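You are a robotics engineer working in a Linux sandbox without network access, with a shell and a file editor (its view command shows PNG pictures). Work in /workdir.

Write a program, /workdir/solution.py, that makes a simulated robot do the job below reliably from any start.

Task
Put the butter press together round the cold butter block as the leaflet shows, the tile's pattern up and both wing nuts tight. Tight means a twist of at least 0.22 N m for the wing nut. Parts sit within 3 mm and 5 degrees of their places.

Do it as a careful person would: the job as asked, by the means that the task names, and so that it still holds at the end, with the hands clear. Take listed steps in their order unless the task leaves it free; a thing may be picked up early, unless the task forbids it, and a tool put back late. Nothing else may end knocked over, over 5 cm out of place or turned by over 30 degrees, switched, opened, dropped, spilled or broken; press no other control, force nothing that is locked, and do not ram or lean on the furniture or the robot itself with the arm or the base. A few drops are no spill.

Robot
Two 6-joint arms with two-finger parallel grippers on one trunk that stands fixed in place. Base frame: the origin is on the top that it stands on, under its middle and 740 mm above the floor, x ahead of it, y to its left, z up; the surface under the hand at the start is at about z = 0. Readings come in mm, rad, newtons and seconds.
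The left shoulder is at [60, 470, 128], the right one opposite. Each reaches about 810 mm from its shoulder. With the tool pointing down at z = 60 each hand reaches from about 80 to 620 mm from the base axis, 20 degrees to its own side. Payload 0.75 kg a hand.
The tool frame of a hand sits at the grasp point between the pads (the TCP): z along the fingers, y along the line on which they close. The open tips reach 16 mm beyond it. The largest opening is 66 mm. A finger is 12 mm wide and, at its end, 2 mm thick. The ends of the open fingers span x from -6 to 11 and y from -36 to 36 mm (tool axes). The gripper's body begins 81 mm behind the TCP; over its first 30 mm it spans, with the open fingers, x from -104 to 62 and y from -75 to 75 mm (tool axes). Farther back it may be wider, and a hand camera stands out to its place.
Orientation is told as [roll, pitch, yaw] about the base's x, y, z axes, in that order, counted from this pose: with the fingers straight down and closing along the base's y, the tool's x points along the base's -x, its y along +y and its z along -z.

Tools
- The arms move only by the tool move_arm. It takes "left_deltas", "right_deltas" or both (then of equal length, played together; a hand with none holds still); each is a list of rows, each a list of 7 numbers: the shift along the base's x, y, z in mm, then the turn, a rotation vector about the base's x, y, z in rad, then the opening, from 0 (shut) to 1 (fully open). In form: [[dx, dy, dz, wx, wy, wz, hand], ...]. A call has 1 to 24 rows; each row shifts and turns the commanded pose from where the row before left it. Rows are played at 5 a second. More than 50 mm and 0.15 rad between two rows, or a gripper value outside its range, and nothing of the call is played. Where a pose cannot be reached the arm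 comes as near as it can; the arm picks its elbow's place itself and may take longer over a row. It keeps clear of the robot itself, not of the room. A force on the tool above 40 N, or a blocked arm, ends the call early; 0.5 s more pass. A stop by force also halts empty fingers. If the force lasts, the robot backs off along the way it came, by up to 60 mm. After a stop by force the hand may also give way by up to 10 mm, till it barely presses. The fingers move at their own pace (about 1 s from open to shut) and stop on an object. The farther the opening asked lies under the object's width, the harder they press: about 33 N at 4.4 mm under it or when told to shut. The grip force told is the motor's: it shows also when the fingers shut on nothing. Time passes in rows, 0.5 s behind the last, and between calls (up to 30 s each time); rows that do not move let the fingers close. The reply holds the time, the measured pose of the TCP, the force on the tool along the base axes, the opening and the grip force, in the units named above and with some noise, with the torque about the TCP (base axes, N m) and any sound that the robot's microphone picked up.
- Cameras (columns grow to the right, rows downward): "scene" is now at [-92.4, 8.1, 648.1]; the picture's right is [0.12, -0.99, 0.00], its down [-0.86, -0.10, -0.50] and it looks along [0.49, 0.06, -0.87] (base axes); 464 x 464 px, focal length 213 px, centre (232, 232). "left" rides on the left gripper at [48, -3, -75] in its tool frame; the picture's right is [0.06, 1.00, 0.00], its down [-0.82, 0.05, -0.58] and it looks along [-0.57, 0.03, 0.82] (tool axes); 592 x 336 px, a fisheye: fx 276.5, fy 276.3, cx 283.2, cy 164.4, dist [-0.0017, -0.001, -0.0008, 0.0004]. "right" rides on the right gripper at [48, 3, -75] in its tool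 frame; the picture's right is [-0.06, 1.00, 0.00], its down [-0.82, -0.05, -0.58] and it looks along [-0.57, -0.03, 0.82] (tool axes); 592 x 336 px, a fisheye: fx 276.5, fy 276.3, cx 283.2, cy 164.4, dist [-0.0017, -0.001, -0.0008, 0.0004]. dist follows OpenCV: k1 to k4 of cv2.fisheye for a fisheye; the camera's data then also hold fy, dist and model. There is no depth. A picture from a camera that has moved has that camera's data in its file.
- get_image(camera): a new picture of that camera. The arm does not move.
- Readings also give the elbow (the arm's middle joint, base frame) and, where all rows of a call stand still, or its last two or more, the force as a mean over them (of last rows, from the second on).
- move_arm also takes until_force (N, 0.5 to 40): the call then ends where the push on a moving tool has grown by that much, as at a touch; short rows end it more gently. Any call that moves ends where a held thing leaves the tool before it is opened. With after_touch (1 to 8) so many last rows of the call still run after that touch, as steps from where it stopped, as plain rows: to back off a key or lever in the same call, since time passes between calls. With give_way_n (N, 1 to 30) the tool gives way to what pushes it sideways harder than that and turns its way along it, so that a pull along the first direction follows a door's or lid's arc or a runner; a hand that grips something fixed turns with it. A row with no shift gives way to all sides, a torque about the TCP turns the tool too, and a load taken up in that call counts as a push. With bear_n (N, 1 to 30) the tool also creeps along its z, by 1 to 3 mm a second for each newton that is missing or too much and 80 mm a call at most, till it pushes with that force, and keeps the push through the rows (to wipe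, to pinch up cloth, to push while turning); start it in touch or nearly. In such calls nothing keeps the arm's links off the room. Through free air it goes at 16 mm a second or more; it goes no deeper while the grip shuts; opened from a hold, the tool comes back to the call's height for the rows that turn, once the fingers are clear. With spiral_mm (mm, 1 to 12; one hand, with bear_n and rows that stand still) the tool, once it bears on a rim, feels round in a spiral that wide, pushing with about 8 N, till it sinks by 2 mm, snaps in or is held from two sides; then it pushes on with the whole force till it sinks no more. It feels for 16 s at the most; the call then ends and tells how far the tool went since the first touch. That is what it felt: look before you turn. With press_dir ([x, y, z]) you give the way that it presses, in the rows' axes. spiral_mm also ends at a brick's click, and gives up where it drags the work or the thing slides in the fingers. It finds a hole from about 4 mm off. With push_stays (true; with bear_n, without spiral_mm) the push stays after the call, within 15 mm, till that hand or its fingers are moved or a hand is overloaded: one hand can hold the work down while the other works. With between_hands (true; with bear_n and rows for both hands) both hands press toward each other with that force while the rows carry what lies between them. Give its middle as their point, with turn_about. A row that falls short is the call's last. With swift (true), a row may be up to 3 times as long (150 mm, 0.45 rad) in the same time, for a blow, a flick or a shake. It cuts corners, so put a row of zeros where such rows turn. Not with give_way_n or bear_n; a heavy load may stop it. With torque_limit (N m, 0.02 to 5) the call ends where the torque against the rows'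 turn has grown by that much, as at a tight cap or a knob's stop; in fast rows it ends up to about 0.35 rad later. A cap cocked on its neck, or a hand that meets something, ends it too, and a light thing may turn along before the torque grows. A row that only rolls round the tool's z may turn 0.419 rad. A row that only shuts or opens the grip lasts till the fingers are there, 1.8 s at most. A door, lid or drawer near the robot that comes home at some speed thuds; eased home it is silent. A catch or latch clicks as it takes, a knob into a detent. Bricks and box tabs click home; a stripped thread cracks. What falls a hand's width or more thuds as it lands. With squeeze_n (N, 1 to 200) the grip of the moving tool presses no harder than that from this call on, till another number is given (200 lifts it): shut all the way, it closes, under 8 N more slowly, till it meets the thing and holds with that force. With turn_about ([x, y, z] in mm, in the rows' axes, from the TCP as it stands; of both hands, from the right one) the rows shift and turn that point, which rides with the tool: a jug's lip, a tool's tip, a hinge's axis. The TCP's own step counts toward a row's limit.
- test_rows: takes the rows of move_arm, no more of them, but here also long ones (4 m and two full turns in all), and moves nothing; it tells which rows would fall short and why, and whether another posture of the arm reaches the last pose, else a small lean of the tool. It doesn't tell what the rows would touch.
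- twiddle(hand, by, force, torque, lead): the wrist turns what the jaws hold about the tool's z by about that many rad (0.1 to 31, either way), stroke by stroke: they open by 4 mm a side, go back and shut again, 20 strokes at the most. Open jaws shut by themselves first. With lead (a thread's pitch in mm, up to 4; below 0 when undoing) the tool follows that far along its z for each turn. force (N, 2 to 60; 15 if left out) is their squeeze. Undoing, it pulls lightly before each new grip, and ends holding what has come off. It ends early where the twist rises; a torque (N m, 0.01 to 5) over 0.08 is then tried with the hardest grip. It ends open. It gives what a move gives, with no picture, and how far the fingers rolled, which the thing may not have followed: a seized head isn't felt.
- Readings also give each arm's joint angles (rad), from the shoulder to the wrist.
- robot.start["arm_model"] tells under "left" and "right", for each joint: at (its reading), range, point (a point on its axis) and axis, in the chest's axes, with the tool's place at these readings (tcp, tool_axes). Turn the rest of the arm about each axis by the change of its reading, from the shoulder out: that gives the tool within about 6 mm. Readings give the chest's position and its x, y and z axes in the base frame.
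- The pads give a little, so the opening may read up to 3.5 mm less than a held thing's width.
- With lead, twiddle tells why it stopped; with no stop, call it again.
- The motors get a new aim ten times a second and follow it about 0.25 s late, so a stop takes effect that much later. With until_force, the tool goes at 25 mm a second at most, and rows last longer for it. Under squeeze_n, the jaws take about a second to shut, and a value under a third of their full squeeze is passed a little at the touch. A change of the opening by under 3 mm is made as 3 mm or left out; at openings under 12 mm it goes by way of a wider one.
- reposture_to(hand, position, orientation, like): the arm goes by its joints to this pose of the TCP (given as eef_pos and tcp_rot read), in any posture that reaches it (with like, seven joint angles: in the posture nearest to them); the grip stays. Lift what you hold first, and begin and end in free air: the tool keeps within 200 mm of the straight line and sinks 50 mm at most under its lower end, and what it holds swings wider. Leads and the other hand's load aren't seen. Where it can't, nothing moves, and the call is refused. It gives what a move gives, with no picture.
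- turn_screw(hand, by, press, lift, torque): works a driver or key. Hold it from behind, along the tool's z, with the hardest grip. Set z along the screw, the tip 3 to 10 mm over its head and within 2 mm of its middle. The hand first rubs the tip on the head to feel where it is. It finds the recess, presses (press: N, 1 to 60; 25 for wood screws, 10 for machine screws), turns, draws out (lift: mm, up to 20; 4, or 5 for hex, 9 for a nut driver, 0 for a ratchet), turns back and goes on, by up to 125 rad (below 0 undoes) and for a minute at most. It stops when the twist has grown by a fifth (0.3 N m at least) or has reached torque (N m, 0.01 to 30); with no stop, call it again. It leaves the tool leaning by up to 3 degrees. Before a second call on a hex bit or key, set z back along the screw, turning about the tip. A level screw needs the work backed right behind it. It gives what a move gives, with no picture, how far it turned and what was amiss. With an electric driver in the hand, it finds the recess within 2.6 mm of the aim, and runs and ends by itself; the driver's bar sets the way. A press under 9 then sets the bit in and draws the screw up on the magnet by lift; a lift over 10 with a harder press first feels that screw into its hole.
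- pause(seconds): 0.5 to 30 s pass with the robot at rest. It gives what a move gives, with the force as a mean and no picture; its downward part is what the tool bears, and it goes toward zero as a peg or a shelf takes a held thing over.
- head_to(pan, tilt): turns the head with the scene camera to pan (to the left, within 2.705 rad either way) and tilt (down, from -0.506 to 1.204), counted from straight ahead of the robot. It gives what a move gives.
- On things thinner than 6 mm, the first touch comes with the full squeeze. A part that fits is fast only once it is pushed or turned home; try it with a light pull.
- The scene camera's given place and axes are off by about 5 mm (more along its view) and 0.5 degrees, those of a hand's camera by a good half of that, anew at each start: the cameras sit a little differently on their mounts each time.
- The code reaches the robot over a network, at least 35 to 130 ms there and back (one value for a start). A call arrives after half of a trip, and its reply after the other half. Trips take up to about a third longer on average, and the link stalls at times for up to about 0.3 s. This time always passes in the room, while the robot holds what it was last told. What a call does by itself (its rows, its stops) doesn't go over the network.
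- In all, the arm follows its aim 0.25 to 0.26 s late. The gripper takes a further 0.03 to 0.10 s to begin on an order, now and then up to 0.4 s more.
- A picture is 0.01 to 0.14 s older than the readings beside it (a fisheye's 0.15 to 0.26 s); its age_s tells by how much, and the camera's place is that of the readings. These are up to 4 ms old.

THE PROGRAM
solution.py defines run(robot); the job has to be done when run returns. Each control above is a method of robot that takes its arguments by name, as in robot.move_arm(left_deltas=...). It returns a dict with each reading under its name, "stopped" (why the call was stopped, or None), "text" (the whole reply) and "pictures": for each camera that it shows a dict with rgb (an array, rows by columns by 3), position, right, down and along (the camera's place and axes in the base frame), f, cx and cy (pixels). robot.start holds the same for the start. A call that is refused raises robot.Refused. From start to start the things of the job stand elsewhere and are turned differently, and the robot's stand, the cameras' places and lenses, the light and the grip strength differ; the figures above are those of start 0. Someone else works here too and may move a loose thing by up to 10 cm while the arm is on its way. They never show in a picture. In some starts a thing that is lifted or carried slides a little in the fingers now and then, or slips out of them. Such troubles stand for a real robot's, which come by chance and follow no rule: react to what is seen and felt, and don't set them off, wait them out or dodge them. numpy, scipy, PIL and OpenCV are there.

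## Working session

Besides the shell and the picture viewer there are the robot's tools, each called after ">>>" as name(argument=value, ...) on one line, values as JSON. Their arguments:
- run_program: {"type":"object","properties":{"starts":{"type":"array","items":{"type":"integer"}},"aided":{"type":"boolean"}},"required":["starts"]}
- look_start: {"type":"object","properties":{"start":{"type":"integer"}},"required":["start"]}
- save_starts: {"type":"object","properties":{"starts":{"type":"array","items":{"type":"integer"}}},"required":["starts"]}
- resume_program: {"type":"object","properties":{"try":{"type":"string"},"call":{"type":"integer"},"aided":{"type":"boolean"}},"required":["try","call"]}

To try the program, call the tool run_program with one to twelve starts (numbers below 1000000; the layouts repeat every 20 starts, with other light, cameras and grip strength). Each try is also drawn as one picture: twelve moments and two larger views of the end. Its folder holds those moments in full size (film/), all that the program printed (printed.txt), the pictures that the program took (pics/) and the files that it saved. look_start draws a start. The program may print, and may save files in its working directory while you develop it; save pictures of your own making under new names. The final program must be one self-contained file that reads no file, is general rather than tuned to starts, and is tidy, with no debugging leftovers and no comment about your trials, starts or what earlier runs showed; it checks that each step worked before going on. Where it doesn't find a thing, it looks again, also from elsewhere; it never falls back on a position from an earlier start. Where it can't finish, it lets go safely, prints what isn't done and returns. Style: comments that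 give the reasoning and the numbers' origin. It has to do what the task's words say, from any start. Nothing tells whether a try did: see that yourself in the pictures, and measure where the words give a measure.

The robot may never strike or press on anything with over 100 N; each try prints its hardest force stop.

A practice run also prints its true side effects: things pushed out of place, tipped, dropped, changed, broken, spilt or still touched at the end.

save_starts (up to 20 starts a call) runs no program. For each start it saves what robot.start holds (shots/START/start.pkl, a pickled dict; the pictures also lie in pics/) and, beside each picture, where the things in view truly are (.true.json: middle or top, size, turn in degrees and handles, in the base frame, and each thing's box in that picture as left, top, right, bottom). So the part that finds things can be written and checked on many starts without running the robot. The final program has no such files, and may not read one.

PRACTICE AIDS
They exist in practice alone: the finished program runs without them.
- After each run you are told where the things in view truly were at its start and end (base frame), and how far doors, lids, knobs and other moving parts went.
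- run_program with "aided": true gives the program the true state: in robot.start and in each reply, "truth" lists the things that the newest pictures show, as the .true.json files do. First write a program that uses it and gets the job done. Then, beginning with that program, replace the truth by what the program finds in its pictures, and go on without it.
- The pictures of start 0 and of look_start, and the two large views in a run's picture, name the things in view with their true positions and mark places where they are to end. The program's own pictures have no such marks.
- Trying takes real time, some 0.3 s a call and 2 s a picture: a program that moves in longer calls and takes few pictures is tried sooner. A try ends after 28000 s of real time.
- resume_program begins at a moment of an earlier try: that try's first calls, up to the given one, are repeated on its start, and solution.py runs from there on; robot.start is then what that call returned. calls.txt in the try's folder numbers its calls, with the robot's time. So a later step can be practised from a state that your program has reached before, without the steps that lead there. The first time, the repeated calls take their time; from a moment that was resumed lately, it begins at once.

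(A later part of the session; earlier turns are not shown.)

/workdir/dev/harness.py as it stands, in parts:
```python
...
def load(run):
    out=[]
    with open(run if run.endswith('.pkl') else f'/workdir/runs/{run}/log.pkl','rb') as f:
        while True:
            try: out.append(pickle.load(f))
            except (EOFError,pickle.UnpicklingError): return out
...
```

```bash
cd /workdir; cat runs/038_start42/cp.txt | tr '\n' ' '; sed -n '/== long board/,$p' runs/038_start42/out.txt | cut -c1-150 | head -230
```

```text
survey 44 slid 69 1 96 2 128 3 162 4 193 5 226 6 256 7 296 8 330 9 365 10 474 11 537 12 628 13 675 14 858 15 1052 snug 1224 == long board [  0. -34.] call 128 t 244.9
 seen 0.85 [-0.  1.  1.] slope 0.01 T[-5,-0,-0|z40 y-96 t0]
 grips 0.54 inf 0 False
 near 0.92 [ 0.58  0.33 -0.3 ]
 shut 11.2 [ 0.4  4.4 -6.4  0.7  0.2 -1.8] [ 0.2 -1.6  6.2]
 held 0.78 [-0.4  5.6 -0.   0.8 -0.3  0.5]
 hover [50.  10.1  5.2 -0.7 -1.7 18.8]
 press [48.2  8.   6.9 -0.7 -1.7 14.4] [ 0.1 -5.   0.9]
   9.2 d1.0
 -> [-0.6 -9.8  5.9  1.  -0.3  1. ]
 held 0.76 [ 3.3 13.4 -0.3 -1.1  0.1 -0.5]
 sits 0.79 [10.   4.3  5.  -0.1  0.4 -0.3] T[-0,-1,-3|z54 y-12 t0]
== long board [ 0. 34.] call 162 t 305.4
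 seen 0.85 [0. 1. 0.] slope 0.01 T[-4,-0,0|z40 y-96 t0]
 grips 0.58 inf 0 False
 near 0.94 [ 0.23  0.57 -0.34]
 shut 11.2 [ 1.7 -0.7 -8.9  0.1  0.  -0.7] [ 1.2 -1.6  6.6]
 held 0.8 [ 1.5  3.7 -8.2 -1.6 -0.2  2.5]
 hover [-64.6  14.6  -2.2  -0.9   1.3  11.9]
 press [-64.5  14.5  -0.9  -1.    1.4   8.9] [ 0.3 -0.4  6.8]
   4.0 2.1
 -> [-6.9  2.6 -0.  -0.2  2.3  2.6]
 held 0.74 [-2.7 -2.8  0.7  2.  -0.1 -1.9]
 sits 0.78 [-17.5  10.3   0.3  -0.5  -0.4   0.7] T[-1,-2,-0|z54 y-13 t0]
== end board [-56.   0.] call 193 t 360.0
 seen 0.8 [ 0.  1. -1.] slope 0.01 T[-3,0,-0|z36 y-96 t0]
 grips 0.7 inf 0 False
 near 0.89 [-0.41 -2.73 -1.15]
 shut 10.9 [ 0.5  1.9 -9.3  3.6  0.3 -0.6] [1.6 0.7 5.8]
 held 0.71 [-1.4  6.4  3.3 -1.2  0.4  3.7]
 hover [ 64.2 -16.2   1.5  -0.3   0.   61. ]
 press [ 64.4 -16.1   3.    0.2   0.2  56.3] [-0.6 -3.1  5.8]
   42.1 d40.5 30.3 d26.2 20.2
 -> [-5.9  7.2  6.2 -0.2  0.1 18.5]
 held 0.71 [-3.2 -9.4  5.2 -1.2  0.4 -0.8]
 sits 0.71 [20.9 18.4  0.8 -0.8  1.5  1.4] T[1,-1,-1|z58 y-102 t0]
== end board [56.  0.] call 226 t 415.9
 seen 0.78 [ 0.  1. -1.] slope 0.01 T[-3,1,-1|z36 y-96 t0]
 grips 0.42 inf 0 False
 near 0.87 [-0.42 -2.27 -1.27]
 shut 10.9 [ -1.3   3.1 -10.9   3.2   2.6  -0.7] [ 2.6 -1.1  3.8]
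 held 0.83 [ 2.6  7.   8.  -1.6  0.1  2.4]
 hover [-58.7 -19.4  -0.5   0.4   0.1  63.2]
 press [-58.7 -18.4   0.4   0.5   0.3  56.3] [ 0.2 -2.8  1.5]
   43.7 d30.8 d28.7 20.2
 -> [-2.   9.4 -3.7 -2.2 -1.3 22.9]
 held 0.76 [ -0.8 -32.5  11.5   1.4   0.   -0.4]
 sits 0.7 [-15.8 -40.    0.9   1.6  -1.   -1.8] T[-1,-3,-5|z58 y-103 t0]
== peg [-28. -48.] call 256 t 465.3
 seen 0.77 [ 1.  1. -3.] slope 0.01 T[-4,2,-1|z39 y84 t0]
 grips 0.27 inf 0 False
 near 0.79 [-0.46  0.34  0.17]
 shut 12.5 [-3.8  1.1 -2.5  1.1  0.6 -0.5] [ 1.5 -1.   5.4]
 held 0.58 [ -0.9 -32.4  -0.    3.9   0.    2.3]
 hover [51.3 62.8  3.4  0.9  1.2 21.8]
 press [52.5 60.8  2.   0.7  1.3 18.4] [ 0.3 -3.9  8.5]
   18.6 18.4 18.3 17.6 17.6 16.4 17.0 6.7
 -> [-6.9  3.6  4.3  1.5 -0.3  5.5]
 held 0.51 [  2.2 -86.7  -0.    0.8   0.    2.5]
 sits 0.65 [-6.9 19.2 -0.   1.1 -0.1  1.2] T[-1,-2,-2|z43 y43 t0]
== peg [ 28. -48.] call 296 t 534.6
 seen 0.77 [-1.  2. -1.] slope 0.02 T[-4,1,-0|z39 y84 t0]
 grips 0.0 inf 0 False
 near 0.81 [ 0.25 -0.04 -0.65]
 shut 12.5 [-3.   6.8 -2.8  0.   0.8  0.2] [-0.8  0.1  1.1]
 held 0.61 [  2.1 -51.5   0.    3.8   0.    2.8]
 hover [-51.4  51.5   4.6   1.   -1.5  22.3]
 press [-48.3  48.6   5.1   1.5  -1.1  18.4] [  4.  -12.7   0.9]
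   17.4 12.0 d3.3
 -> [  8.2 -17.   11.1   2.4  -0.3   3.3]
 held 0.52 [-0.1 46.4 -0.  -3.6  0.  -1.8]
 sits 0.69 [-16.5 -28.8  -0.    1.1  -0.4   1. ] T[-0,-3,-2|z43 y-23 t0]
== peg [-28.  48.] call 330 t 593.0
 seen 0.75 [-1.  1. -3.] slope 0.02 T[-4,1,-1|z39 y84 t0]
 grips 0.22 inf 0 False
 near 0.79 [0.19 0.26 0.23]
 shut 12.5 [-0.5  2.5 -2.3  1.1  0.6 -0.6] [ 1.9 -1.   6.1]
 held 0.73 [  2.3 -64.8   0.    1.9   0.1   2.5]
 hover [-51.8  57.4   1.    1.8  -1.9  21.9]
 press [-51.9  60.3   1.4   1.5  -1.7  20.2] [-0.6  0.3  8.9]
   19.1 18.8 13.9 11.1 6.2
 -> [ 15.1  -6.4 -10.2   2.6  -1.1   4.7]
 held 0.0 [ 0. -0.  0.  0.  0. -0.]
 sits 0.77 [  8.6 -12.7   0.   -1.1  -0.2   0.1] T[-2,-2,-2|z43 y-136 t0]
== peg [28. 48.] call 365 t 656.2
 seen 0.78 [-1.  2. -3.] slope 0.02 T[-3,2,-1|z39 y84 t0]
 grips 0.0 inf 0 False
 near 0.8 [ 0.45 -0.03 -0.7 ]
 shut 12.5 [ 2.5 -2.8 -5.1 -0.5  1.3 -0.7] [ 1.6 -1.3  4.2]
 held 0.63 [  0.9 -94.5  -0.    1.    0.1   3.4]
 hover [48.2 61.4  2.8  2.3  0.4 22.3]
 press [47.1 61.3  4.2  2.1 -0.4 20.1] [-0.2 -0.9  8.9]
   20.0 19.9 19.5 19.1 19.1 19.0 19.1 19.0 19.0 19.0 18.4 18.2 18.3 18.4 18.3 18.3 18.3 18.2 18.3 18.0
 -> [ 0.6  1.2 -0.8  4.6 -2.6 18.2]
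 held 0.68 [  1.2 -15.6  -0.    0.4  -0.    1.7]
 hover [48.5 65.8 -0.   1.5  1.6 22. ]
 press [48.4 66.8  0.1  0.7  1.1 20.4] [ 0.8 -1.6  8.6]
   20.4 20.5 20.0 19.7 19.7 19.5 19.4 19.2 19.0 19.1 18.5 18.4 18.3 18.5 17.4 17.2 16.6 16.5 15.9 15.9
 -> [ 4.  -0.8  2.9  4.3 -1.6 15.7]
 held 0.62 [   3.5 -293.7   -0.    14.5    0.2    4.3]
 hover [48.8 61.5  2.5  1.8  0.5 22.4]
 press [46.7 66.6  3.5  1.2  0.3 21. ] [0.1 0.2 6.7]
   20.6 20.9 20.7 20.6 20.4 20.5 19.9 19.3 19.2 19.2 19.1 18.7 18.8 18.5 17.7 11.1 d10.1
 -> [  9.4 -16.1   3.5  10.2   2.3  10.1]
 held 0.0 [-0. -0.  0.  0. -0.  0.]
 sits 0.75 [ 4.8 28.2 -0.  -0.4  1.8  1.8] T[-5,-24,6|z37 y169 t90]
== plunger bar [0. 0.] call 474 t 842.1
 seen 0.8 [-0.  0. -0.] slope 0.01 T[-1,1,-2|z23 y-90 t0]
 grips 0.24 inf 0 False
 near 0.87 [-0.01  1.11 -0.13]
 shut 31.2 [-0.7  1.3 -1.6 -0.2  0.5  0. ] [1.9 1.7 6.2]
 held 0.66 [ 3.1 -7.7 -3.9  0.9  0.1  1.8]
 hover [-57.2  10.9   0.7   0.4   0.5  49.8]
 press [-55.2  11.1  -1.7   0.2   0.3  45.5] [ 5.8 13.8  1.5]
   44.5 33.4 d22.6 d22.2 19.8 13.0 d12.9 13.2 11.8 6.1
 -> [27.  -3.5 -6.5  0.2 -0.4  5.2]
 held 0.86 [ 3.2 96.9 -5.3 -1.4  0.   1.6]
 held 0.66 [ -3.6 -13.1  -5.2  -0.   -0.    0.1]
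 hover [-62.9  11.3  -3.1   0.6  -0.1  49.7]
 press [-60.9  11.4  -3.4   0.4  -0.5  43.8] [ 4.3 12.7  1.6]
   45.2 28.5 d21.8 d14.7 d13.0 13.2 2.1
 -> [19.9 -1.1 -9.4 -0.5 -0.3  2.1]
 held 0.84 [ 5.  -8.7  0.1  1.7  0.1 -0.4]
  base right 0.56 [-3.4  2.2  0.4 -1.8 -0.3 -0.4]
 sits 0.77 [12.1  8.6  3.1 -1.2 -1.5  1.8] T[-1,1,1|z91 y167 t0]
== collar [-100.    0.] call 537 t 947.2
 seen 0.88 [ 2. -0. -4.] slope 0.04 T[1,1,-5|z14 y-62 t0]
 grips 3.62 inf 0 False
 near 0.89 [-0.98  0.82  0.87]
 shut 24.2 [-2.3 -1.6 -0.4  0.2  0.2 -0.2] [ 0.9 -0.4  5.9]
 held 0.72 [ -6.5 -12.7   0.    0.2   0.    1. ]
 hover [-3.4 84.   5.6  0.1 -0.5 35.6]
 press [-3.3 84.   5.1  0.1 -0.3 29.8] [ 1.6 13.7  2.5]
   33.8 29.2 29.2 29.1 31.1 29.4 28.9 29.0 29.4 29.1 29.1 29.2 29.0 29.1 28.8 29.1 29.0 29.2 28.9 29.1
 -> [  6.3 -30.6   4.4  -0.5   6.   28.9]
 held 0.69 [ -1.8 -24.3   0.   -0.   -0.    0.1]
 hover [-1.4 78.5  0.3 -0.6 -0.1 35.7]
 press [-1.3 78.6 -0.2 -0.9 -0.  29.8] [ 1.8 14.5  4.1]
   34.3 29.6 31.9 29.7 31.1 29.6 29.8 29.8 29.9 29.8 29.7 29.4 29.7 29.6 29.8 29.6 29.7 29.6 29.9 29.6
 -> [  4.8 -25.1   1.3  -3.5   6.8  29.8]
 held 0.71 [-7.2 19.5  0.   0.   0.   0.2]
 hover [-1.4 77.8 -4.9  0.1  0.1 35.7]
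 press [-1.3 77.8 -5.5 -0.6  0.2 29.6] [ 1.9 15.   2.9]
   34.2 30.3 31.8 30.0 30.0 22.3 d16.3
 -> [  5.7 -35.1  -7.5   0.    0.4  16.2]
 held 0.77 [-3.9 74.1  0.  -0.7  0.   0.2]
 sits 0.84 [ -1.6 -26.8   0.   -0.5  -0.7   3.3] T[0,-0,2|z112 y-33 t0]
== collar [100.   0.] call 628 t 1109.3
 seen 0.72 [ 1.  1. -2.] slope 0.55 T[-0,1,-3|z12 y175 t33]
 grips 107.26 0.58 26.0 False
 near 0.68 [ 0.25  1.15 -1.51]
 shut 24.2 [-1.5  3.8  2.6 -0.3  0.4 -0.7] [-0.1  0.2  3.2]
 in hand 0.68 [-17.1  -9.1   0.1  -0.3  -1.4  -0.4]
 lay 2.35 [ 288.98 -201.42    4.53] slope 0.18 lean 0.2
 seen 0.88 [-3. -2. -2.] slope 0.04 T[-1,2,-3|z14 y-165 t0]
 grips 1.85 inf 0 False
 near 0.92 [-0.16 -0.03  0.32]
 shut 24.2 [-0.8  2.7 -4.3  0.2  0.4 -1.5] [2.  0.6 8.3]
  ! 659 None 8.59
  ! 660 None 8.83
 held 0.55 [ 2.5 30.6  0.   0.8 -0.  -0.8]
 hover [-34.8  70.8   0.   -0.4   0.6  35.9]
 press [-34.6  67.9  -0.5  -0.1   0.9  31.3] [ 5.8 11.9  2.9]
   33.1 26.1 d12.4
 -> [  7.6 -29.4  -3.1   1.7   0.7  12.4]
 held 0.65 [-0.4 39.9  0.  -0.5 -0.1  0.4]
 sits 0.84 [ -0.5 -25.8  -0.   -1.8  -0.8   2.1] T[-1,1,-1|z112 y-172 t0]
== wing nut [-100.    0.] call 675 t 1194.5
 seen 0.73 [-2.  1. -2.] slope 1.58 T[-1,1,-3|z17 y-10 t90]
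 grips inf 10.3 12.0 False
 near 0.75 [-0.81  0.76  0.61]
 shut 11.7 [ 1.3 -1.9 -1.4 -0.  -0.3 -0.4] [ 0.2 -0.1  6. ]
 in hand 0.82 [-60.6   9.   20.5   1.2  -2.5  -0.1]
 lay 10.49 [ 308.96 -221.44    4.53] slope 1.51 lean 0.12
 seen 0.72 [ 0. -0. -0.] slope 1.59 T[0,1,-3|z17 y45 t90]
 grips inf 10.01 44.0 True
 near 0.71 [-0.66  0.09  0.19]
 shut 41.6 [-0.5 -5.9  3.8 -0.1  0.6  1.6] [2.3 1.4 3.8]
  ! 707 stopped in row 5 (right hand): the held thing left the tool; the commanded pose is now the measured one 30.98
Trouble: stopped in row 5 (right hand): the held thing left the tool; the commanded pose is now the measured one.
== wing nut [-100.    0.] call 712 t 1267.1
 found wing nut 0.69 [ 294. -232.   15.] 1.58 T[-0,1,-2|z17 y52 t90]
 seen 0.66 [ 0.  1. -0.] slope 1.6 T[-0,2,-2|z17 y52 t90]
 grips inf 7.4 44.0 True
 near 0.68 [-0.73  0.   -0.23]
 shut 41.9 [-3.6  2.7 -1.5  0.1  0.1  1.5] [1.6 0.4 2.5]
 in hand 0.68 [-15.6 -29.8 -50.5   0.4  -1.5  -0.1]
 lay 3.15 [ 308.96 -221.44    4.53] slope 0.11 lean 0.88
  ! 743 stopped in row 5 (right hand): the held thing left the tool; the commanded pose is now the measured one 3.14
Trouble: stopped in row 5 (right hand): the held thing left the tool; the commanded pose is now the measured one.
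 in hand 0.47 [-23.7  61.  -55.1  -0.5   3.6   2.7]
 lay 3.15 [ 308.96 -221.44    4.53] slope 0.11 lean 0.88
== wing nut [-100.    0.] call 758 t 1365.4
 seen 0.76 [ 6. -2.  0.] slope 0.0 T[-1,1,-3|z21 y-45 t0]
 grips 1.94 inf 0 False
 near 0.72 [-0.5   0.02  0.15]
 shut 40.8 [-0.7  4.3 -7.5 -0.6  1.9 -0.8] [1.9 0.2 0.2]
 held 0.62 [  5.6  98.8 -49.4  -1.6  -0.7   3.9]
 hover [-19.6   2.3   3.4  -0.3   0.3  16. ]
 press [-13.6   2.4   3.9  -0.8   0.4  12. ] [ 2.8 10.9  2.5]
   15.5 9.4 d9.1 9.8 8.2 -0.8
 -> [-1.7  4.7 12.2 -5.1 -7.9 -0.7]
 held 0.57 [-190.6  129.1  -43.5   -2.5   -3.9    1.5]
 sits 0.32 [ 11.7   4.7 146.1   3.5   1.5  -0.7] T[11,10,-2|z139 y-15 t19]
Trouble: the wing nut is not in its place.
== wing nut [-100.    0.] call 790 t 1424.9
 sits 0.29 [ -8.9  -2.3 108.9   2.3   1.3   1.1] T[10,10,-0|z139 y-15 t19]
 found wing nut 0.61 [ 68. -16.   7.] 2.12 T[-7,12,-6|z13 y-86 t0]
 seen 0.68 [  6. -10.   5.] slope 0.04 T[-1,2,-1|z13 y-86 t0]
 grips 51.23 49.88 44.0 False
 near 0.68 [-0.78 -0.4   0.57]
  ! 835 None 11.77
 shut 42.6 [ -0.1   2.3  -1.8  -0.1   0.1 -11.7] [ 1.6 -2.1  4.6]
 held 0.66 [0.2 4.6 1.8 0.2 0.  0.8]
 hover [-21.6  -2.8  -1.5  -0.7   0.   16.6]
 press [-21.6  -2.8  -1.9  -0.6  -0.3  10.8] [ 2.2 12.1  2.3]
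   14.0 12.2 11.9 12.1 12.3 0.8
 -> [27.3  6.1 -6.  -0.1  0.8  0.9]
 held 0.73 [-23.8  -1.9   5.3   0.2  -0.4  -0.2]
 sits 0.71 [ 0.5 16.9 -2.   0.   0.6  0.3] T[-0,0,-0|z138 y-13 t0]
== wing nut [100.   0.] call 858 t 1568.1
 seen 0.68 [-3.  1. -1.] slope 1.58 T[-0,1,-3|z17 y-19 t90]
 grips inf 10.57 12.0 False
 near 0.72 [-0.75  0.55  0.84]
 shut 11.7 [-8.1  3.3 -2.  -0.2 -0.  -0.5] [0.1 0.4 5. ]
 in hand 0.81 [-104.7   10.3   53.3    2.5   -1.9    0.3]
 lay 10.83 [ 308.96 -221.44    4.53] slope 1.47 lean -0.24
 seen 0.8 [ 0. -0. -0.] slope 1.57 T[-1,1,-3|z17 y39 t90]
 grips inf 10.11 12.0 False
 near 0.79 [-0.49  0.08  0.06]
```

```bash
cd /workdir; sed -n '/== long board/,$p' runs/038_start42/out.txt | cut -c1-150 | tail -n +231
```

```text
 shut 11.7 [1.7 4.4 1.8 0.6 0.7 0.2] [2.4 1.3 4. ]
 in hand 0.86 [18.7 -1.5 -6.2 -0.3  0.6 -0.2]
 lay 10.84 [ 308.96 -221.44    4.53] slope 1.59 lean -0.36
 seen 0.79 [-0. -2. -1.] slope 1.57 T[-1,1,-3|z17 y44 t90]
 grips inf 10.08 12.0 False
 near 0.77 [0.12 0.17 0.14]
 shut 11.7 [ 1.4 -1.  -1.5  0.1  1.2 -0.5] [ 0.1 -0.3  3. ]
 in hand 0.83 [17.2 11.5  5.4 -0.6  0.2 -0.1]
 lay 10.76 [ 308.96 -221.44    4.53] slope 1.59 lean -0.36
 seen 0.75 [ 0. -2. -1.] slope 1.57 T[-1,1,-3|z17 y46 t90]
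 grips inf 10.09 12.0 False
 near 0.8 [-0.43  0.25  0.1 ]
 shut 11.7 [-0.4  3.4  0.2  0.2 -0.2 -0.4] [1.6 1.4 4.5]
 in hand 0.82 [22.4  9.3 11.3 -0.4  0.4 -0.2]
 lay 11.03 [ 308.96 -221.44    4.53] slope 1.59 lean -0.36
 seen 0.75 [ 1. -6. -1.] slope 1.57 T[-0,1,-3|z17 y38 t90]
 grips inf 10.08 12.0 False
 near 0.79 [-0.3  -0.18  0.  ]
 shut 11.7 [-2.1  0.5  6.1  0.2  1.7 -0.4] [2.4 1.7 5.3]
 in hand 0.83 [23.5 -6.1  7.2 -0.8  0.7 -0.2]
 lay 10.95 [ 308.96 -221.44    4.53] slope 1.59 lean -0.36
Trouble: there is no grip on the wing nut.
== wing nut [100.   0.] call 958 t 1754.4
 seen 0.73 [ 0. -0. -1.] slope 1.57 T[-1,1,-3|z17 y44 t90]
 grips inf 10.09 12.0 False
 near 0.81 [-0.68 -0.08 -0.1 ]
 shut 11.7 [-1.2 -6.1 -2.5 -0.2 -0.6 -1.5] [-0.1 -0.8  4.8]
 in hand 0.85 [13.  12.8 13.3 -0.6  0.6 -0.2]
 lay 10.71 [ 308.96 -221.44    4.53] slope 1.59 lean -0.36
 seen 0.71 [ 1. -2. -1.] slope 1.56 T[-0,1,-3|z17 y44 t90]
 grips inf 10.08 12.0 False
 near 0.8 [-0.18 -0.02 -0.23]
 shut 11.7 [-2.3 -1.2  0.5  0.3  0.9 -0.8] [ 0.1 -0.2  1.9]
 in hand 0.84 [11.8 10.3  7.8 -0.7  0.7 -0.2]
 lay 10.5 [ 308.96 -221.44    4.53] slope 1.59 lean -0.32
 seen 0.76 [-1.  0.  1.] slope 1.56 T[-1,1,-2|z17 y43 t90]
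 grips inf 9.11 44.0 True
 near 0.73 [-0.16  0.55 -0.47]
 shut 42.1 [ 3.7 -1.  -4.7  0.8 -0.4  1.7] [ 0.9 -0.7  2.7]
 in hand 0.68 [30.2 -0.8 40.5  0.2  0.   0.2]
 lay 3.31 [ 308.96 -221.44    4.53] slope 0.11 lean 0.88
  ! 1013 stopped in row 5 (right hand): the held thing left the tool; the commanded pose is now the measured one 2.22
Trouble: stopped in row 5 (right hand): the held thing left the tool; the commanded pose is now the measured one.
 in hand 0.49 [-77.3 -30.7  55.6   0.1  -1.    2.3]
 lay 3.31 [ 308.96 -221.44    4.53] slope 0.11 lean 0.88
== wing nut [100.   0.] call 1026 t 1884.0
 seen 0.75 [-0. -1.  1.] slope 0.01 T[-1,1,-2|z21 y157 t0]
 grips 1.1 inf 0 False
 near 0.69 [ 0.3   0.16 -0.25]
 shut 40.8 [ 0.5 -1.  -6.6 -0.7  0.7 -0.2] [3.  0.8 4. ]
 held 0.72 [15.8  8.7 -5.4 -0.2 -0.8 -0.2]
 hover [-17.8  -7.6   1.9   0.3  -0.3  15.9]
 press [-15.8  -7.5   1.3   0.   -0.8  10.2] [ 7.7 13.2  2.3]
   15.3 2.3
 -> [17.   4.2 -3.5  1.1  0.9  0.8]
 held 0.57 [-82.1 116.9 -39.4  -2.3  -0.4   4.5]
 sits 0.76 [ 12.4  -2.2 -64.8  -0.5   0.5  -0.6] T[-0,1,-3|z138 y133 t0]
== screw 0.4 call 1052 t 1934.3
  nut 0.68 [-6.9  0.7 -0.9  0.5] 8.32 T[-0,1,-1|z138 y-13 t0]
 stroke 2.09 2.07 40.8 [1.5 4.4 0.1] 0.11 False
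  nut 0.76 [2.  2.5 0.8 0.4] 8.29 T[-0,1,0|z137 y-132 t0]
 stroke 3.16 3.14 40.8 [ 0.8 -0.2 -2. ] 0.12 False
  nut 0.72 [-17.1  -1.6  -0.4   0.3] 7.99 T[-0,1,-0|z137 y47 t0]
 stroke 3.14 3.12 40.8 [ 0.3 -0.2  0.5] 0.13 False
  nut 0.7 [-1.2  2.   0.8 -0. ] 7.35 T[0,1,0|z136 y-132 t0]
 stroke 3.16 3.13 41.1 [ 0.7  2.3 -2. ] 0.09 False
  nut 0.73 [-10.8  -1.8  -0.6  -0.2] 6.55 T[0,1,-1|z136 y48 t0]
 stroke 3.15 3.13 41.1 [ 1.   2.2 -0.5] 0.11 False
  nut 0.74 [-6.2  1.3  0.3 -0. ] 5.9 T[-0,1,-0|z135 y-132 t0]
 stroke 3.16 3.13 40.8 [-1.  -4.  -3.9] 0.12 False
  nut 0.73 [-1.8 -1.5 -0.7  0.4] 5.7 T[0,1,1|z134 y49 t0]
 stroke 3.16 3.15 41.1 [-0.6 -2.6 -1.1] 0.14 False
  nut 0.71 [-2.6  2.3  0.6 -0.3] 4.78 T[0,1,-0|z134 y-132 t0]
 stroke 3.15 3.13 40.8 [0.5 1.1 0.3] 0.09 False
  nut 0.69 [-7.  -2.  -1.2  0.3] 4.47 T[-0,1,0|z133 y48 t0]
 stroke 3.16 3.14 40.8 [ 2.6  5.9 -0.4] 0.09 False
  nut 0.71 [-6.3  1.1  0.3 -0.1] 3.72 T[0,1,1|z132 y-132 t0]
 stroke 3.15 3.12 40.8 [0.5 2.7 0.2] 0.09 False
  nut 0.68 [-9.2 -1.9 -0.7  0. ] 3.11 T[-1,1,-0|z132 y48 t0]
 stroke 3.16 3.14 41.1 [-0.7 -6.3 -3.4] 0.13 False
  nut 0.69 [-10.7   1.5   0.7  -0.2] 2.28 T[0,1,0|z131 y-132 t0]
 stroke 3.15 3.13 40.8 [ 1.2 -0.4 -0.5] 0.1 False
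  nut 0.72 [-5.8 -1.3 -0.4 -0. ] 1.62 T[-1,1,-1|z131 y48 t0]
 stroke 3.15 3.14 41.1 [-0.5 -5.  -4.1] 0.13 False
  nut 0.68 [-8.7  1.7  0.6 -0.4] 0.6 T[-0,1,-1|z130 y-132 t0]
 stroke 1.01 1.01 40.8 [1.2 7.8 1.4] 0.07 False
== screw -4.0 call 1142 t 2097.8
  base right 0.89 [ -3.    1.3 115.7  -4.6 -12.9  -0.5]
  nut 0.76 [-6.6  1.  -0.1  0.2] 7.12 T[-0,1,-3|z138 y140 t0]
 stroke 1.79 1.78 40.8 [4.6 8.6 0.7] 0.12 False
  nut 0.72 [-8.5  0.1  0.6  1.7] 8.45 T[-0,1,-1|z138 y38 t0]
 stroke 3.15 3.13 42.6 [ 6.1 10.3  7. ] 0.08 False
  nut 0.71 [-8.7 -0.1 -0.3 -0.2] 7.62 T[0,0,-1|z137 y-142 t0]
 stroke 3.15 3.14 40.8 [ 1.9  0.2 -0.1] 0.09 False
  nut 0.72 [-23.2   1.6   2.5   0.1] 7.13 T[0,0,-1|z136 y37 t0]
 stroke 3.14 3.12 41.1 [-1.1 -3.7 -0.9] 0.08 False
  nut 0.7 [-8.9 -1.4 -1.  -0.9] 5.64 T[-0,1,-2|z136 y-143 t0]
 stroke 3.15 3.12 40.6 [ -4.3 -10.7  -5.4] 0.1 False
  nut 0.71 [-1.4  1.   1.7  0.7] 5.69 T[0,1,-1|z135 y38 t0]
 stroke 3.17 3.15 41.1 [ 0.5 -1.2 -0.5] 0.11 False
  nut 0.68 [-5.  -1.1 -1.5  0.1] 5.17 T[0,1,-1|z134 y-143 t0]
 stroke 3.15 3.13 41.1 [-1.6 -6.6 -2.1] 0.09 False
  nut 0.7 [-7.8  2.3  2.1 -0.1] 4.43 T[-0,1,-1|z134 y37 t0]
 stroke 3.16 3.13 40.8 [ 1.2 -2.  -0.9] 0.06 False
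  nut 0.68 [-12.6  -1.4  -2.7  -0.1] 3.74 T[0,1,-1|z133 y-143 t0]
 stroke 3.16 3.14 41.1 [ -5.4 -11.6  -3.8] 0.09 False
  nut 0.66 [-30.    2.6   2.7  -0.1] 3.02 T[-0,0,-2|z133 y35 t0]
 stroke 3.13 3.12 40.8 [-0.4 -5.2 -0.2] 0.14 False
  nut 0.69 [-12.1  -2.2  -2.5   0.1] 2.54 T[-1,1,-1|z132 y-144 t0]
 stroke 3.14 3.12 40.8 [2.7 2.2 0.1] 0.08 False
  nut 0.69 [-8.6  1.1  1.4  0.1] 2.04 T[-1,0,-1|z131 y37 t0]
 stroke 3.16 3.13 41.1 [-0.1 -3.7 -1.4] 0.09 False
  nut 0.67 [-11.5  -1.2  -1.2  -0. ] 1.4 T[0,0,-1|z131 y-143 t0]
  ! 1224 stopped in row 16 (right hand): the torque grew by the amount asked; the commanded pose is now the measured one 1.94
 stroke 3.15 3.11 41.1 [1.1 3.5 2.9] -0.25 True
   3.13 40.8 [-0.2  0.5 -0.1] 0.18 
   3.18 40.8 [4.4 6.5 4.1] 0.11 
   3.21 40.8 [4.1 7.  5.4] 0.16 
   3.25 40.8 [-2.6 -5.3 -0.5] 0.09 
   3.29 40.8 [-3.6 -5.8 -0.1] 0.11 
   3.34 40.8 [-3.6 -6.3 -0.2] 0.11 
   3.37 40.8 [1.1 1.  0.5] 0.13 
   3.41 40.8 [-2.1 -5.1  0.1] 0.35 
   3.44 40.8 [3.  2.2 1. ] 0.39 
   3.49 40.6 [ 2.3  1.8 -0.1] 0.29 
   3.53 40.3 [1.4 1.  0.1] 0.26 
   3.57 40.3 [0.9 2.  0. ] 0.21 
   3.62 39.8 [-3.1 -6.7  0. ] 0.11 
   3.65 39.5 [-3.7 -6.7 -0.5] 0.08 
   3.69 39.3 [-3.3 -6.6  0.4] 0.1 
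   3.74 38.5 [-1.8 -2.3  0.1] -0.02 
   3.78 38.2 [-4.6 -7.6 -0.3] -0.06 
   3.83 37.4 [-2.1 -2.  -0.1] -0.11 
   3.88 35.1 [-5.4 -7.9  0. ] -0.6 
   3.93 33.3 [-5.3 -6.4  1.3] -0.62 
   3.96 32.0 [-1.8 -1.6  0. ] -0.33 
   4.0 30.4 [-3.7 -3.6 -0.7] -0.39 
   4.04 26.8 [ -7.5 -11.4   0.5] -0.59 
   4.07 26.0 [-4.2 -4.7 -0.3] -0.21 
   4.11 16.6 [-2.8 -5.  -0.4] -0.02 
   4.14 16.4 [-4.5 -9.3  0.1] 0.07 
   4.18 16.4 [-2.8 -5.2 -0.6] 0.07 
   4.22 16.1 [-2.4 -6.7  0.3] 0.02 
   4.23 16.1 [-4.8 -6.9 -0.1] 0.05 
   4.23 16.1 [-4.4 -6.3 -0.3] 0.0 
== screw -4.0 call 1256 t 2284.0
  base right 0.37 [  4.2  13.1 -49.2   2.8  -4.5  -0.4]
Trouble: the base is not where it was.
Trouble: the base is nowhere to be seen.
== screw -4.0 call 1275 t 2322.1
  nut 0.28 [-1408.7    -2.9    -3.2    -3. ] -2.57 T[-6,-19,-2|z130 y164 t0]
Trouble: a wing nut is not seen on its rod.
== screw -4.0 call 1284 t 2337.4
  nut 0.31 [-1498.2    -0.2    -5.8    -5.6] -5.18 T[-8,-17,-5|z130 y164 t0]
Trouble: a wing nut is not seen on its rod.
== screw -4.0 call 1291 t 2347.4
  nut 0.26 [-1334.3    -1.7    -0.6     1. ] 1.45 T[-7,-22,3|z130 y164 t0]
Trouble: a wing nut is not seen on its rod.
== screw -4.0 call 1300 t 2362.0
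  nut 0.28 [1307.2   -1.2   -1.7    0.5] 0.86 T[-7,-20,2|z130 y164 t0]
Trouble: a wing nut is not seen on its rod.
== screw -4.0 call 1307 t 2371.8
  nut 0.29 [-1378.6    -2.9    -4.     -3.8] -3.37 T[-6,-19,-2|z130 y164 t0]
Trouble: a wing nut is not seen on its rod.
== screw -4.0 call 1314 t 2383.4
  nut 0.29 [-1460.2    -0.6    -4.3    -4.9] -4.49 T[-8,-18,-3|z130 y164 t0]
Trouble: a wing nut is not seen on its rod.
TRUE tile(-0,1,32,t0) bloc(-0,1,59,t0) boar(-0,35,54,t0) boar(56,2,58,t0) coll(-100,-0,112,t0) boar(-0,-33,54,t0) boar(-56,1,58,t0) coll(100,1,111,t0)
Traceback (most recent call last):
  File "/workdir/dev/harness.py", line 45, in go
    try: fn(r)
         ~~^^^
  File "solution.py", line 6, in main
    try: job.assemble()
         ~~~~~~~~~~~~^^
  File "/workdir/dev/p6_job.py", line 472, in assemble
    self.persist(self.screw, nut)
    ~~~~~~~~~~~~^^^^^^^^^^^^^^^^^
  File "/workdir/dev/p6_job.py", line 462, in persist
    raise Mishap("too many attempts have failed")
p1_arm.Mishap: too many attempts have failed
```

```bash
cd /workdir; for s in 43 49; do echo "=== $s"; sed -n '/== long board/,$p' runs/038_start$s/out.txt | cut -c1-150 | grep -v -e '^ near' -e '^  File' -e '^    ' | head -95; done
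```

```text
=== 43
== long board [  0. -34.] call 189 t 346.2
 seen 0.84 [ 0.  0. -1.] slope 0.0 T[-1,2,1|z40 y-97 t0]
 grips 0.67 inf 0 False
 shut 11.1 [  1.7  -2.5 -10.1  -1.2   0.9   1.3] [-1.   1.6  1.7]
  ! 207 stopped in row 1 (left hand): the held thing left the tool; the commanded pose is now the measured one 483.51
Trouble: stopped in row 1 (left hand): the held thing left the tool; the commanded pose is now the measured one.
== long board [  0. -34.] call 214 t 399.2
 found long board 0.8 [299. 452.  22.] 1.34 T[-1,2,2|z20 y-96 t78]
 seen 0.91 [ 0.  0. -1.] slope 1.35 T[-1,2,1|z20 y-96 t78]
 grips inf 34.21 15.4 False
  ! 238 None 15.75
  ! 239 None 26.9
Trouble: a place is out of reach.
== long board [  0. -34.] call 247 t 483.6
 seen 0.94 [0. 0. 1.] slope 1.36 T[-1,3,1|z20 y-96 t78]
 grips inf 34.6 15.4 False
  ! 257 None 32.58
Trouble: a place is out of reach.
== long board [  0. -34.] call 265 t 531.2
 seen 0.94 [-0. -0. -0.] slope 1.36 T[-1,3,1|z20 y-96 t78]
 grips inf 33.91 15.4 False
  ! 275 None 16.44
  ! 276 None 28.34
Trouble: a place is out of reach.
== long board [  0. -34.] call 284 t 581.6
 seen 0.95 [ 0.  0. -0.] slope 1.37 T[-1,3,1|z20 y-96 t78]
 grips inf 33.45 15.4 False
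  ! 294 None 15.84
  ! 295 None 26.82
Trouble: a place is out of reach.
== long board [  0. -34.] call 303 t 632.2
 seen 0.92 [ 0. -0.  0.] slope 1.35 T[-1,3,1|z20 y-96 t78]
 grips inf 34.84 15.4 False
  ! 313 None 15.12
  ! 314 None 26.78
Trouble: a place is out of reach.
== long board [  0. -34.] call 322 t 683.3
 seen 0.94 [-0.  0. -0.] slope 1.37 T[-1,3,1|z20 y-96 t78]
 grips inf 33.2 15.4 False
  ! 332 None 16.02
  ! 333 None 27.83
Trouble: a place is out of reach.
== long board [  0. -34.] call 341 t 732.8
 seen 0.96 [ 0. -0.  0.] slope 1.37 T[-1,2,1|z20 y-96 t78]
 grips inf 33.82 15.4 False
  ! 351 None 15.77
  ! 352 None 27.05
Trouble: a place is out of reach.
TRUE tile(-1,-1,32,t0) bloc(-1,-1,59,t0)
Traceback (most recent call last):
p1_arm.Mishap: too many attempts have failed
=== 49
== long board [  0. -34.] call 130 t 262.5
 seen 0.87 [ 1.  0. -1.] slope 0.0 T[1,0,-1|z40 y-92 t0]
 grips 0.34 inf 0 False
 shut 11.0 [-0.5 -3.  -3.   0.1  0.8 -1.4] [-0.5 -0.9  5. ]
 held 0.74 [-1.7 -4.9  2.7  0.3 -0.1  1.1]
 hover [56.6 11.5 -2.3 -1.1 -0.8 15.4]
 press [54.6 10.4 -2.3 -1.1 -0.5 10. ] [ 2.2 -8.4 -0.2]
   9.1 3.2 d0.4
 -> [-14.5 -16.    2.5   1.5  -0.6   0.4]
 held 0.76 [ 1.1 28.4 -2.2 -1.3  0.  -0.7]
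  base left 0.59 [-1.6  6.1  0.4 -0.7  0.   0.4]
 sits 0.79 [-19.8   5.3   3.5  -0.2  -0.5  -1.1] T[0,0,-0|z54 y-18 t0]
== long board [ 0. 34.] call 166 t 326.2
 seen 0.86 [ 1.  1. -1.] slope 0.0 T[1,0,-1|z40 y-92 t0]
 grips 0.41 inf 0 False
 shut 11.0 [-4.   1.8  3.4  1.1 -0.1 -1.2] [0.3 0.4 3.1]
 held 0.84 [ 2.9  4.   1.  -0.1  0.1  1.7]
 hover [-62.6  14.2  -0.3  -0.7   2.3  12.2]
 press [-62.6  14.2  -0.3  -0.2   2.    8.7] [ 0.5 -2.   7.8]
   8.6 6.5 4.4 4.4 3.9 3.8 0.4
 -> [-7.8 -4.1  3.1 -0.7  1.3  0.4]
 held 0.72 [-5.  -1.6  0.7  0.9 -0.2  1.9]
  base left 0.57 [ 7.5  9.7  3.5 -0.7  0.5  0.4]
 sits 0.79 [-31.4  -1.4  -3.9  -0.3  -0.2   1.6] T[0,-1,3|z54 y-18 t0]
== end board [-56.   0.] call 201 t 388.4
 seen 0.84 [ 1.  1. -1.] slope 0.0 T[1,1,-1|z36 y-92 t0]
 grips 0.53 inf 0 False
 shut 11.0 [ 3.5  0.   4.3 -0.8  0.1  0.2] [ 0.2 -1.8  4.8]
 held 0.68 [-3.6  8.   3.2  3.2  0.2  1. ]
 hover [ 62.  -17.5  -1.8   0.1  -0.3  61.2]
 press [ 61.8 -15.5  -4.9   0.1  -0.1  56.3] [-0.9 -0.1  2.6]
   40.6 d40.1 27.7 d22.8 18.2
 -> [-11.1   4.   -5.1   0.4  -0.3  15.4]
 held 0.71 [ -4.4 -13.9   5.9  -0.9   0.1  -0.2]
 sits 0.75 [ -4.5 -47.   -4.2  -0.2   0.3  -0.2] T[1,-0,0|z58 y-108 t0]
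== end board [56.  0.] call 233 t 449.4
 seen 0.82 [ 1.  0. -3.] slope 0.01 T[1,1,-1|z36 y-92 t0]
 grips 0.32 inf 0 False
 shut 11.0 [ 0.4  0.1 -0.5  0.6  0.7  0.9] [-0.1 -0.3  5.4]
 held 0.74 [-1.6 -5.4  3.5 -1.2  0.   0.3]
 hover [-59.7 -11.9  -0.5  -0.    0.2  61.8]
 press [-59.6 -14.    1.4   0.1   0.3  54.9] [  5.4 -12.    2. ]
   54.1 54.9 39.8 d32.0 d27.4 19.8
 -> [ 13.2  -9.4 -11.9  -1.8  -0.1  24.2]
 sits 0.79 [ -1.3 -32.1 -12.3   0.1   0.6  -2.7] T[1,0,-3|z58 y-108 t0]
== peg [-28. -48.] call 264 t 504.8
 seen 0.76 [ 1.  1. -3.] slope 0.01 T[0,2,-3|z39 y88 t0]
 grips 0.18 inf 0 False
 shut 12.5 [-2.4  3.5 -0.2  0.   1.2 -0.2] [-0.7 -0.7  2.3]
 held 0.68 [ -2.3 -12.3  -0.    1.4  -0.3   1.1]
 hover [55.5 56.8  2.1  1.1  2.4 24.7]
 press [54.5 57.9  4.1  0.7  1.9 17.9] [ 0.5 -2.7  6.2]
   14.3 10.0
 -> [-6.  12.4 13.2 -0.5  0.2  6.1]
 held 0.59 [ -0.  -46.4   0.    1.8   0.1   0.7]
 sits 0.79 [  4.7 -31.4  -0.    0.6   0.7   0.2] T[1,-1,0|z43 y-52 t0]
== peg [ 28. -48.] call 298 t 568.8
 seen 0.76 [-1.  1. -2.] slope 0.0 T[1,2,-3|z39 y88 t0]
 grips 0.17 inf 0 False
 shut 12.5 [ 3.4  6.5  3.6  1.5 -0.1  1.1] [ 2.9 -1.   3.9]
  ! 312 None 5.2
 held 0.68 [  1.7 -60.3  -0.    0.3  -0.    2. ]
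  ! 315 None 3.95
 hover [-55.3  55.3 -17.5   7.   -8.2  18.9]
 press [-58.6  64.2 -15.    4.7  -8.   11. ] [ 0.7 -8.8  1.8]
   1.9
 -> [ -7.1   0.5 -18.4   5.5  -5.3  -1. ]
 held 0.38 [   1.5 -115.9   -0.    -1.     0.    -0.8]
 sits 0.4 [ -6.3 -16.2  -0.   -0.4   3.   -2.5] T[12,7,-16|z57 y-70 t145]
Trouble: the peg is not in its place.
== peg [ 28. -48.] call 339 t 648.0
 sits 0.45 [-28.2 -26.8  -0.   -1.3   3.9   1.8] T[13,8,-12|z57 y-70 t145]
 seen 0.73 [-6. -2. -7.] slope 1.39 T[7,6,-19|z57 y-70 t145]
 grips inf 40.88 13.8 False
  ! 352 None 111.19
Trouble: a place is out of reach.
  ! 356 stopped in row 24 (left hand): the arm was blocked; the commanded pose is now the measured one 290.04
Trouble: stopped in row 24 (left hand): the arm was blocked; the commanded pose is now the measured one.
  ! 360 None 290.21
Trouble: a place is out of reach.
  ! 363 None 290.14
Trouble: a place is out of reach.
  ! 366 None 290.18
Trouble: a place is out of reach.
  ! 369 None 290.18
Trouble: a place is out of reach.
  ! 372 None 290.21
Trouble: a place is out of reach.
TRUE tile(0,0,32,t0) bloc(1,3,59,t0) boar(-1,-33,54,t0) boar(-57,1,58,t0) boar(-1,34,54,t0) boar(56,0,58,t0) peg(-29,-48,43,t0) peg(22,-57,57,t145) pe
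Traceback (most recent call last):
p1_arm.Mishap: too many attempts have failed
```

```bash
cd /workdir; cat dev/lg.py; cat > dev/tx.py <<'E'
import sys;sys.path.insert(0,'/workdir/dev')
import harness,numpy as np
np.set_printoptions(precision=2,suppress=True,linewidth=170)
L=harness.load(sys.argv[1])
for n in map(int,sys.argv[2:]):
    name,kw,o=L[n]
    side=[k for k in kw if k.endswith('deltas')]
    print(n,name,{k:v for k,v in kw.items() if not k.endswith('deltas')},[ (k,len(kw[k]),np.sum(kw[k],0)[:6],kw[k][-1][6]) for k in side])
    if isinstance(o,dict):
        s=side[0][:-7] if side else 'right'
        print('   ',o[s+'_eef_pos'],o[s+'_tcp_rot'],o[s+'_joint angles'],o[s+'_gripper_width'])
        print('   ',[l for l in o['text'].splitlines() if not l.startswith(('left_','right_','t:','chest','head'))])
E
python dev/tx.py 038_start43 206 207 238 239; python dev/tx.py 038_start49 312 315 352 353 354 355 356 360
```

```text
"""python3 dev/lg.py run first last [side]: the calls of a run"""
import sys; sys.path.insert(0,'/workdir/dev')
from harness import *
np.set_printoptions(precision=1,suppress=True,linewidth=200)
L=load(sys.argv[1])
for i in range(int(sys.argv[2]),min(int(sys.argv[3])+1,len(L))):
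    n,kw,o=L[i]
    if isinstance(o,tuple): print(i,n,o);continue
    s='left' if 'left_deltas' in kw or kw.get('hand')=='left' or kw.get('camera')=='left' else 'right'
    if len(sys.argv)>4 and sys.argv[4] in('left','right'): s=sys.argv[4]
    rows=kw.get(s+'_deltas',[])
    print(i,n[:4],s[0],len(rows),{k:v for k,v in kw.items() if 'deltas' not in k and k!='camera'},'t',o.get('t'),o.get(s+'_eef_pos'),'w',o.get(s+'_gripper_width'),'g',o.get(s+'_grip_force'),'F',o.get(s+'_wrist_force'),o['stopped'] or '',o.get('sound',''))
    if 'text' in sys.argv: print('   ',o['text'][:600])
206 move_arm {} [('left_deltas', 7, array([ 2.19, -0.15, 41.71, -0.  , -0.02,  0.  ]), 0.0)]
    [266.5, 464.1, 113.1] [-0.002, -0.065, 1.383] [0.087, -0.438, 0.0, 2.395, -0.068, 1.178, 1.494] 9.0
    ["left joints allow a turn about the tool's z of: [4.538, -1.571]"]
207 move_arm {} [('left_deltas', 24, array([ -37.04, -457.23,  122.41,    0.06,    0.01,   -1.5 ]), 0.0)]
    [266.7, 464.4, 118.9] [-0.002, -0.063, 1.383] [0.089, -0.447, 0.0, 2.379, -0.066, 1.203, 1.494] 0.0
    ["left joints allow a turn about the tool's z of: [4.538, -1.571]", 'stopped in row 1 (left hand): the held thing left the tool; the commanded pose is now the measured one']
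238 move_arm {} [('left_deltas', 13, array([  1.48,  14.83, -73.73,  -0.31,  -0.04,   0.52]), 0.49090909090909013)]
    [312.9, 512.3, 73.0] [-0.082, 0.663, 2.915] [-0.393, -0.501, 0.0, 2.758, 0.841, 0.4, 1.841] 32.0
    ["left hand out of reach, approached as far as the arm can: row 11 (row 11: the arm would meet the robot's body; short by 14.0 mm and 0.0 rad)", "left joints allow a turn about the tool's z of: [4.887, -0.175]"]
239 move_arm {} [('left_deltas', 7, array([ -1.94,   0.55, -27.62,  -0.01,   0.  ,  -0.01]), 0.49090909090909013)]
    [313.0, 513.2, 72.2] [-0.084, 0.663, 2.918] [-0.393, -0.497, 0.0, 2.758, 0.843, 0.393, 1.841] 32.0
    ["left hand out of reach, approached as far as the arm can: row 1 (row 1: the arm would meet the robot's body; short by 8.0 mm and 0.052 rad)", "left joints allow a turn about the tool's z of: [4.887, 0.0]"]
312 move_arm {} [('left_deltas', 7, array([ 2.1 , -2.24, 18.17, -0.03, -0.01,  0.  ]), 0.0)]
    [235.3, -46.9, 147.9] [-0.057, 0.071, -1.861] [1.243, 0.958, 0.0, 0.288, 0.005, 1.986, -0.616] 12.5
    ['left hand out of reach, approached as far as the arm can: row 1 (row 1: the arm is stretched; short by 9.0 mm and 0.0 rad)', "left joints allow a turn about the tool's z of: [2.443, -3.665]"]
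315 move_arm {} [('left_deltas', 7, array([ 0.55,  1.83, -9.39,  0.04, -0.03, -0.  ]), 0.0)]
    [232.4, -46.3, 140.0] [-0.059, 0.098, -1.866] [1.251, 0.96, 0.0, 0.314, -0.009, 1.981, -0.616] 12.5
    ['left hand out of reach, approached as far as the arm can: row 1 (row 1: the arm is stretched; short by 8.0 mm and 0.07 rad)', "left joints allow a turn about the tool's z of: [2.443, -3.665]"]
352 move_arm {} [('left_deltas', 15, array([ -6.73,  -3.23, -95.97,  -0.21,  -0.27,   0.89]), 0.5727272727272724)]
    [247.4, -27.5, 193.7] [-0.108, -0.487, 0.758] [1.381, 0.965, 0.0, 0.195, -0.545, 2.089, 1.861] 37.8
    ['left hand out of reach, approached as far as the arm can: row 4 (row 4: the arm is stretched; short by 3.0 mm and 0.052 rad)', "left joints allow a turn about the tool's z of: [4.887, -1.222]"]
353 move_arm {} [('right_deltas', 4, array([0., 0., 0., 0., 0., 0.]), 1.0)]
    [75.9, -98.9, 78.3] [0.045, -0.714, 0.548] [1.869, 0.068, 0.0, 2.204, -0.951, 0.869, 1.946] 65.8
    ["right joints allow a turn about the tool's z of: [1.047, -4.887]"]
354 move_arm {} [('right_deltas', 14, array([ 0.1 ,  2.51, 90.24,  0.03,  0.  , -0.01]), 1.0)]
    [75.8, -97.7, 159.6] [0.047, -0.717, 0.541] [1.871, -0.077, 0.0, 2.065, -0.801, 1.058, 1.686] 65.8
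    ["right joints allow a turn about the tool's z of: [1.222, -4.712]"]
355 move_arm {} [('left_deltas', 4, array([0., 0., 0., 0., 0., 0.]), 0.7242424242424242)]
    [248.1, -29.1, 182.1] [-0.098, -0.501, 0.757] [1.381, 1.025, 0.0, 0.122, -0.56, 2.115, 1.847] 47.7
    ["left joints allow a turn about the tool's z of: [4.887, -1.222]"]
356 move_arm {} [('left_deltas', 24, array([ 12.67, 476.7 ,  65.44,  -0.14,   0.53,  -0.65]), 0.7242424242424242)]
    [517.2, 370.1, 367.4] [-0.033, -0.243, 0.103] [0.236, 0.658, 0.0, 0.026, -0.059, 2.215, 0.291] 47.7
    ["left joints allow a turn about the tool's z of: [0.0, 0.0]", 'stops so far: 1', 'stopped in row 24 (left hand): the arm was blocked; the commanded pose is now the measured one']
360 move_arm {} [('left_deltas', 21, array([-257.43,   78.6 , -108.06,    0.02,    0.24,   -0.07]), 0.8742424242424243)]
    [517.3, 369.8, 367.4] [-0.037, -0.243, 0.101] [0.236, 0.658, 0.0, 0.026, -0.058, 2.215, 0.291] 57.9
    ['left hand out of reach, approached as far as the arm can: row 1 (row 1: joint 3, 5 at its end (1 is at the shoulder); short by 0.0 mm and 0.087 rad)', "left joints allow a turn about the tool's z of: [0.0, 0.0]", 'stops so far: 1']
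```

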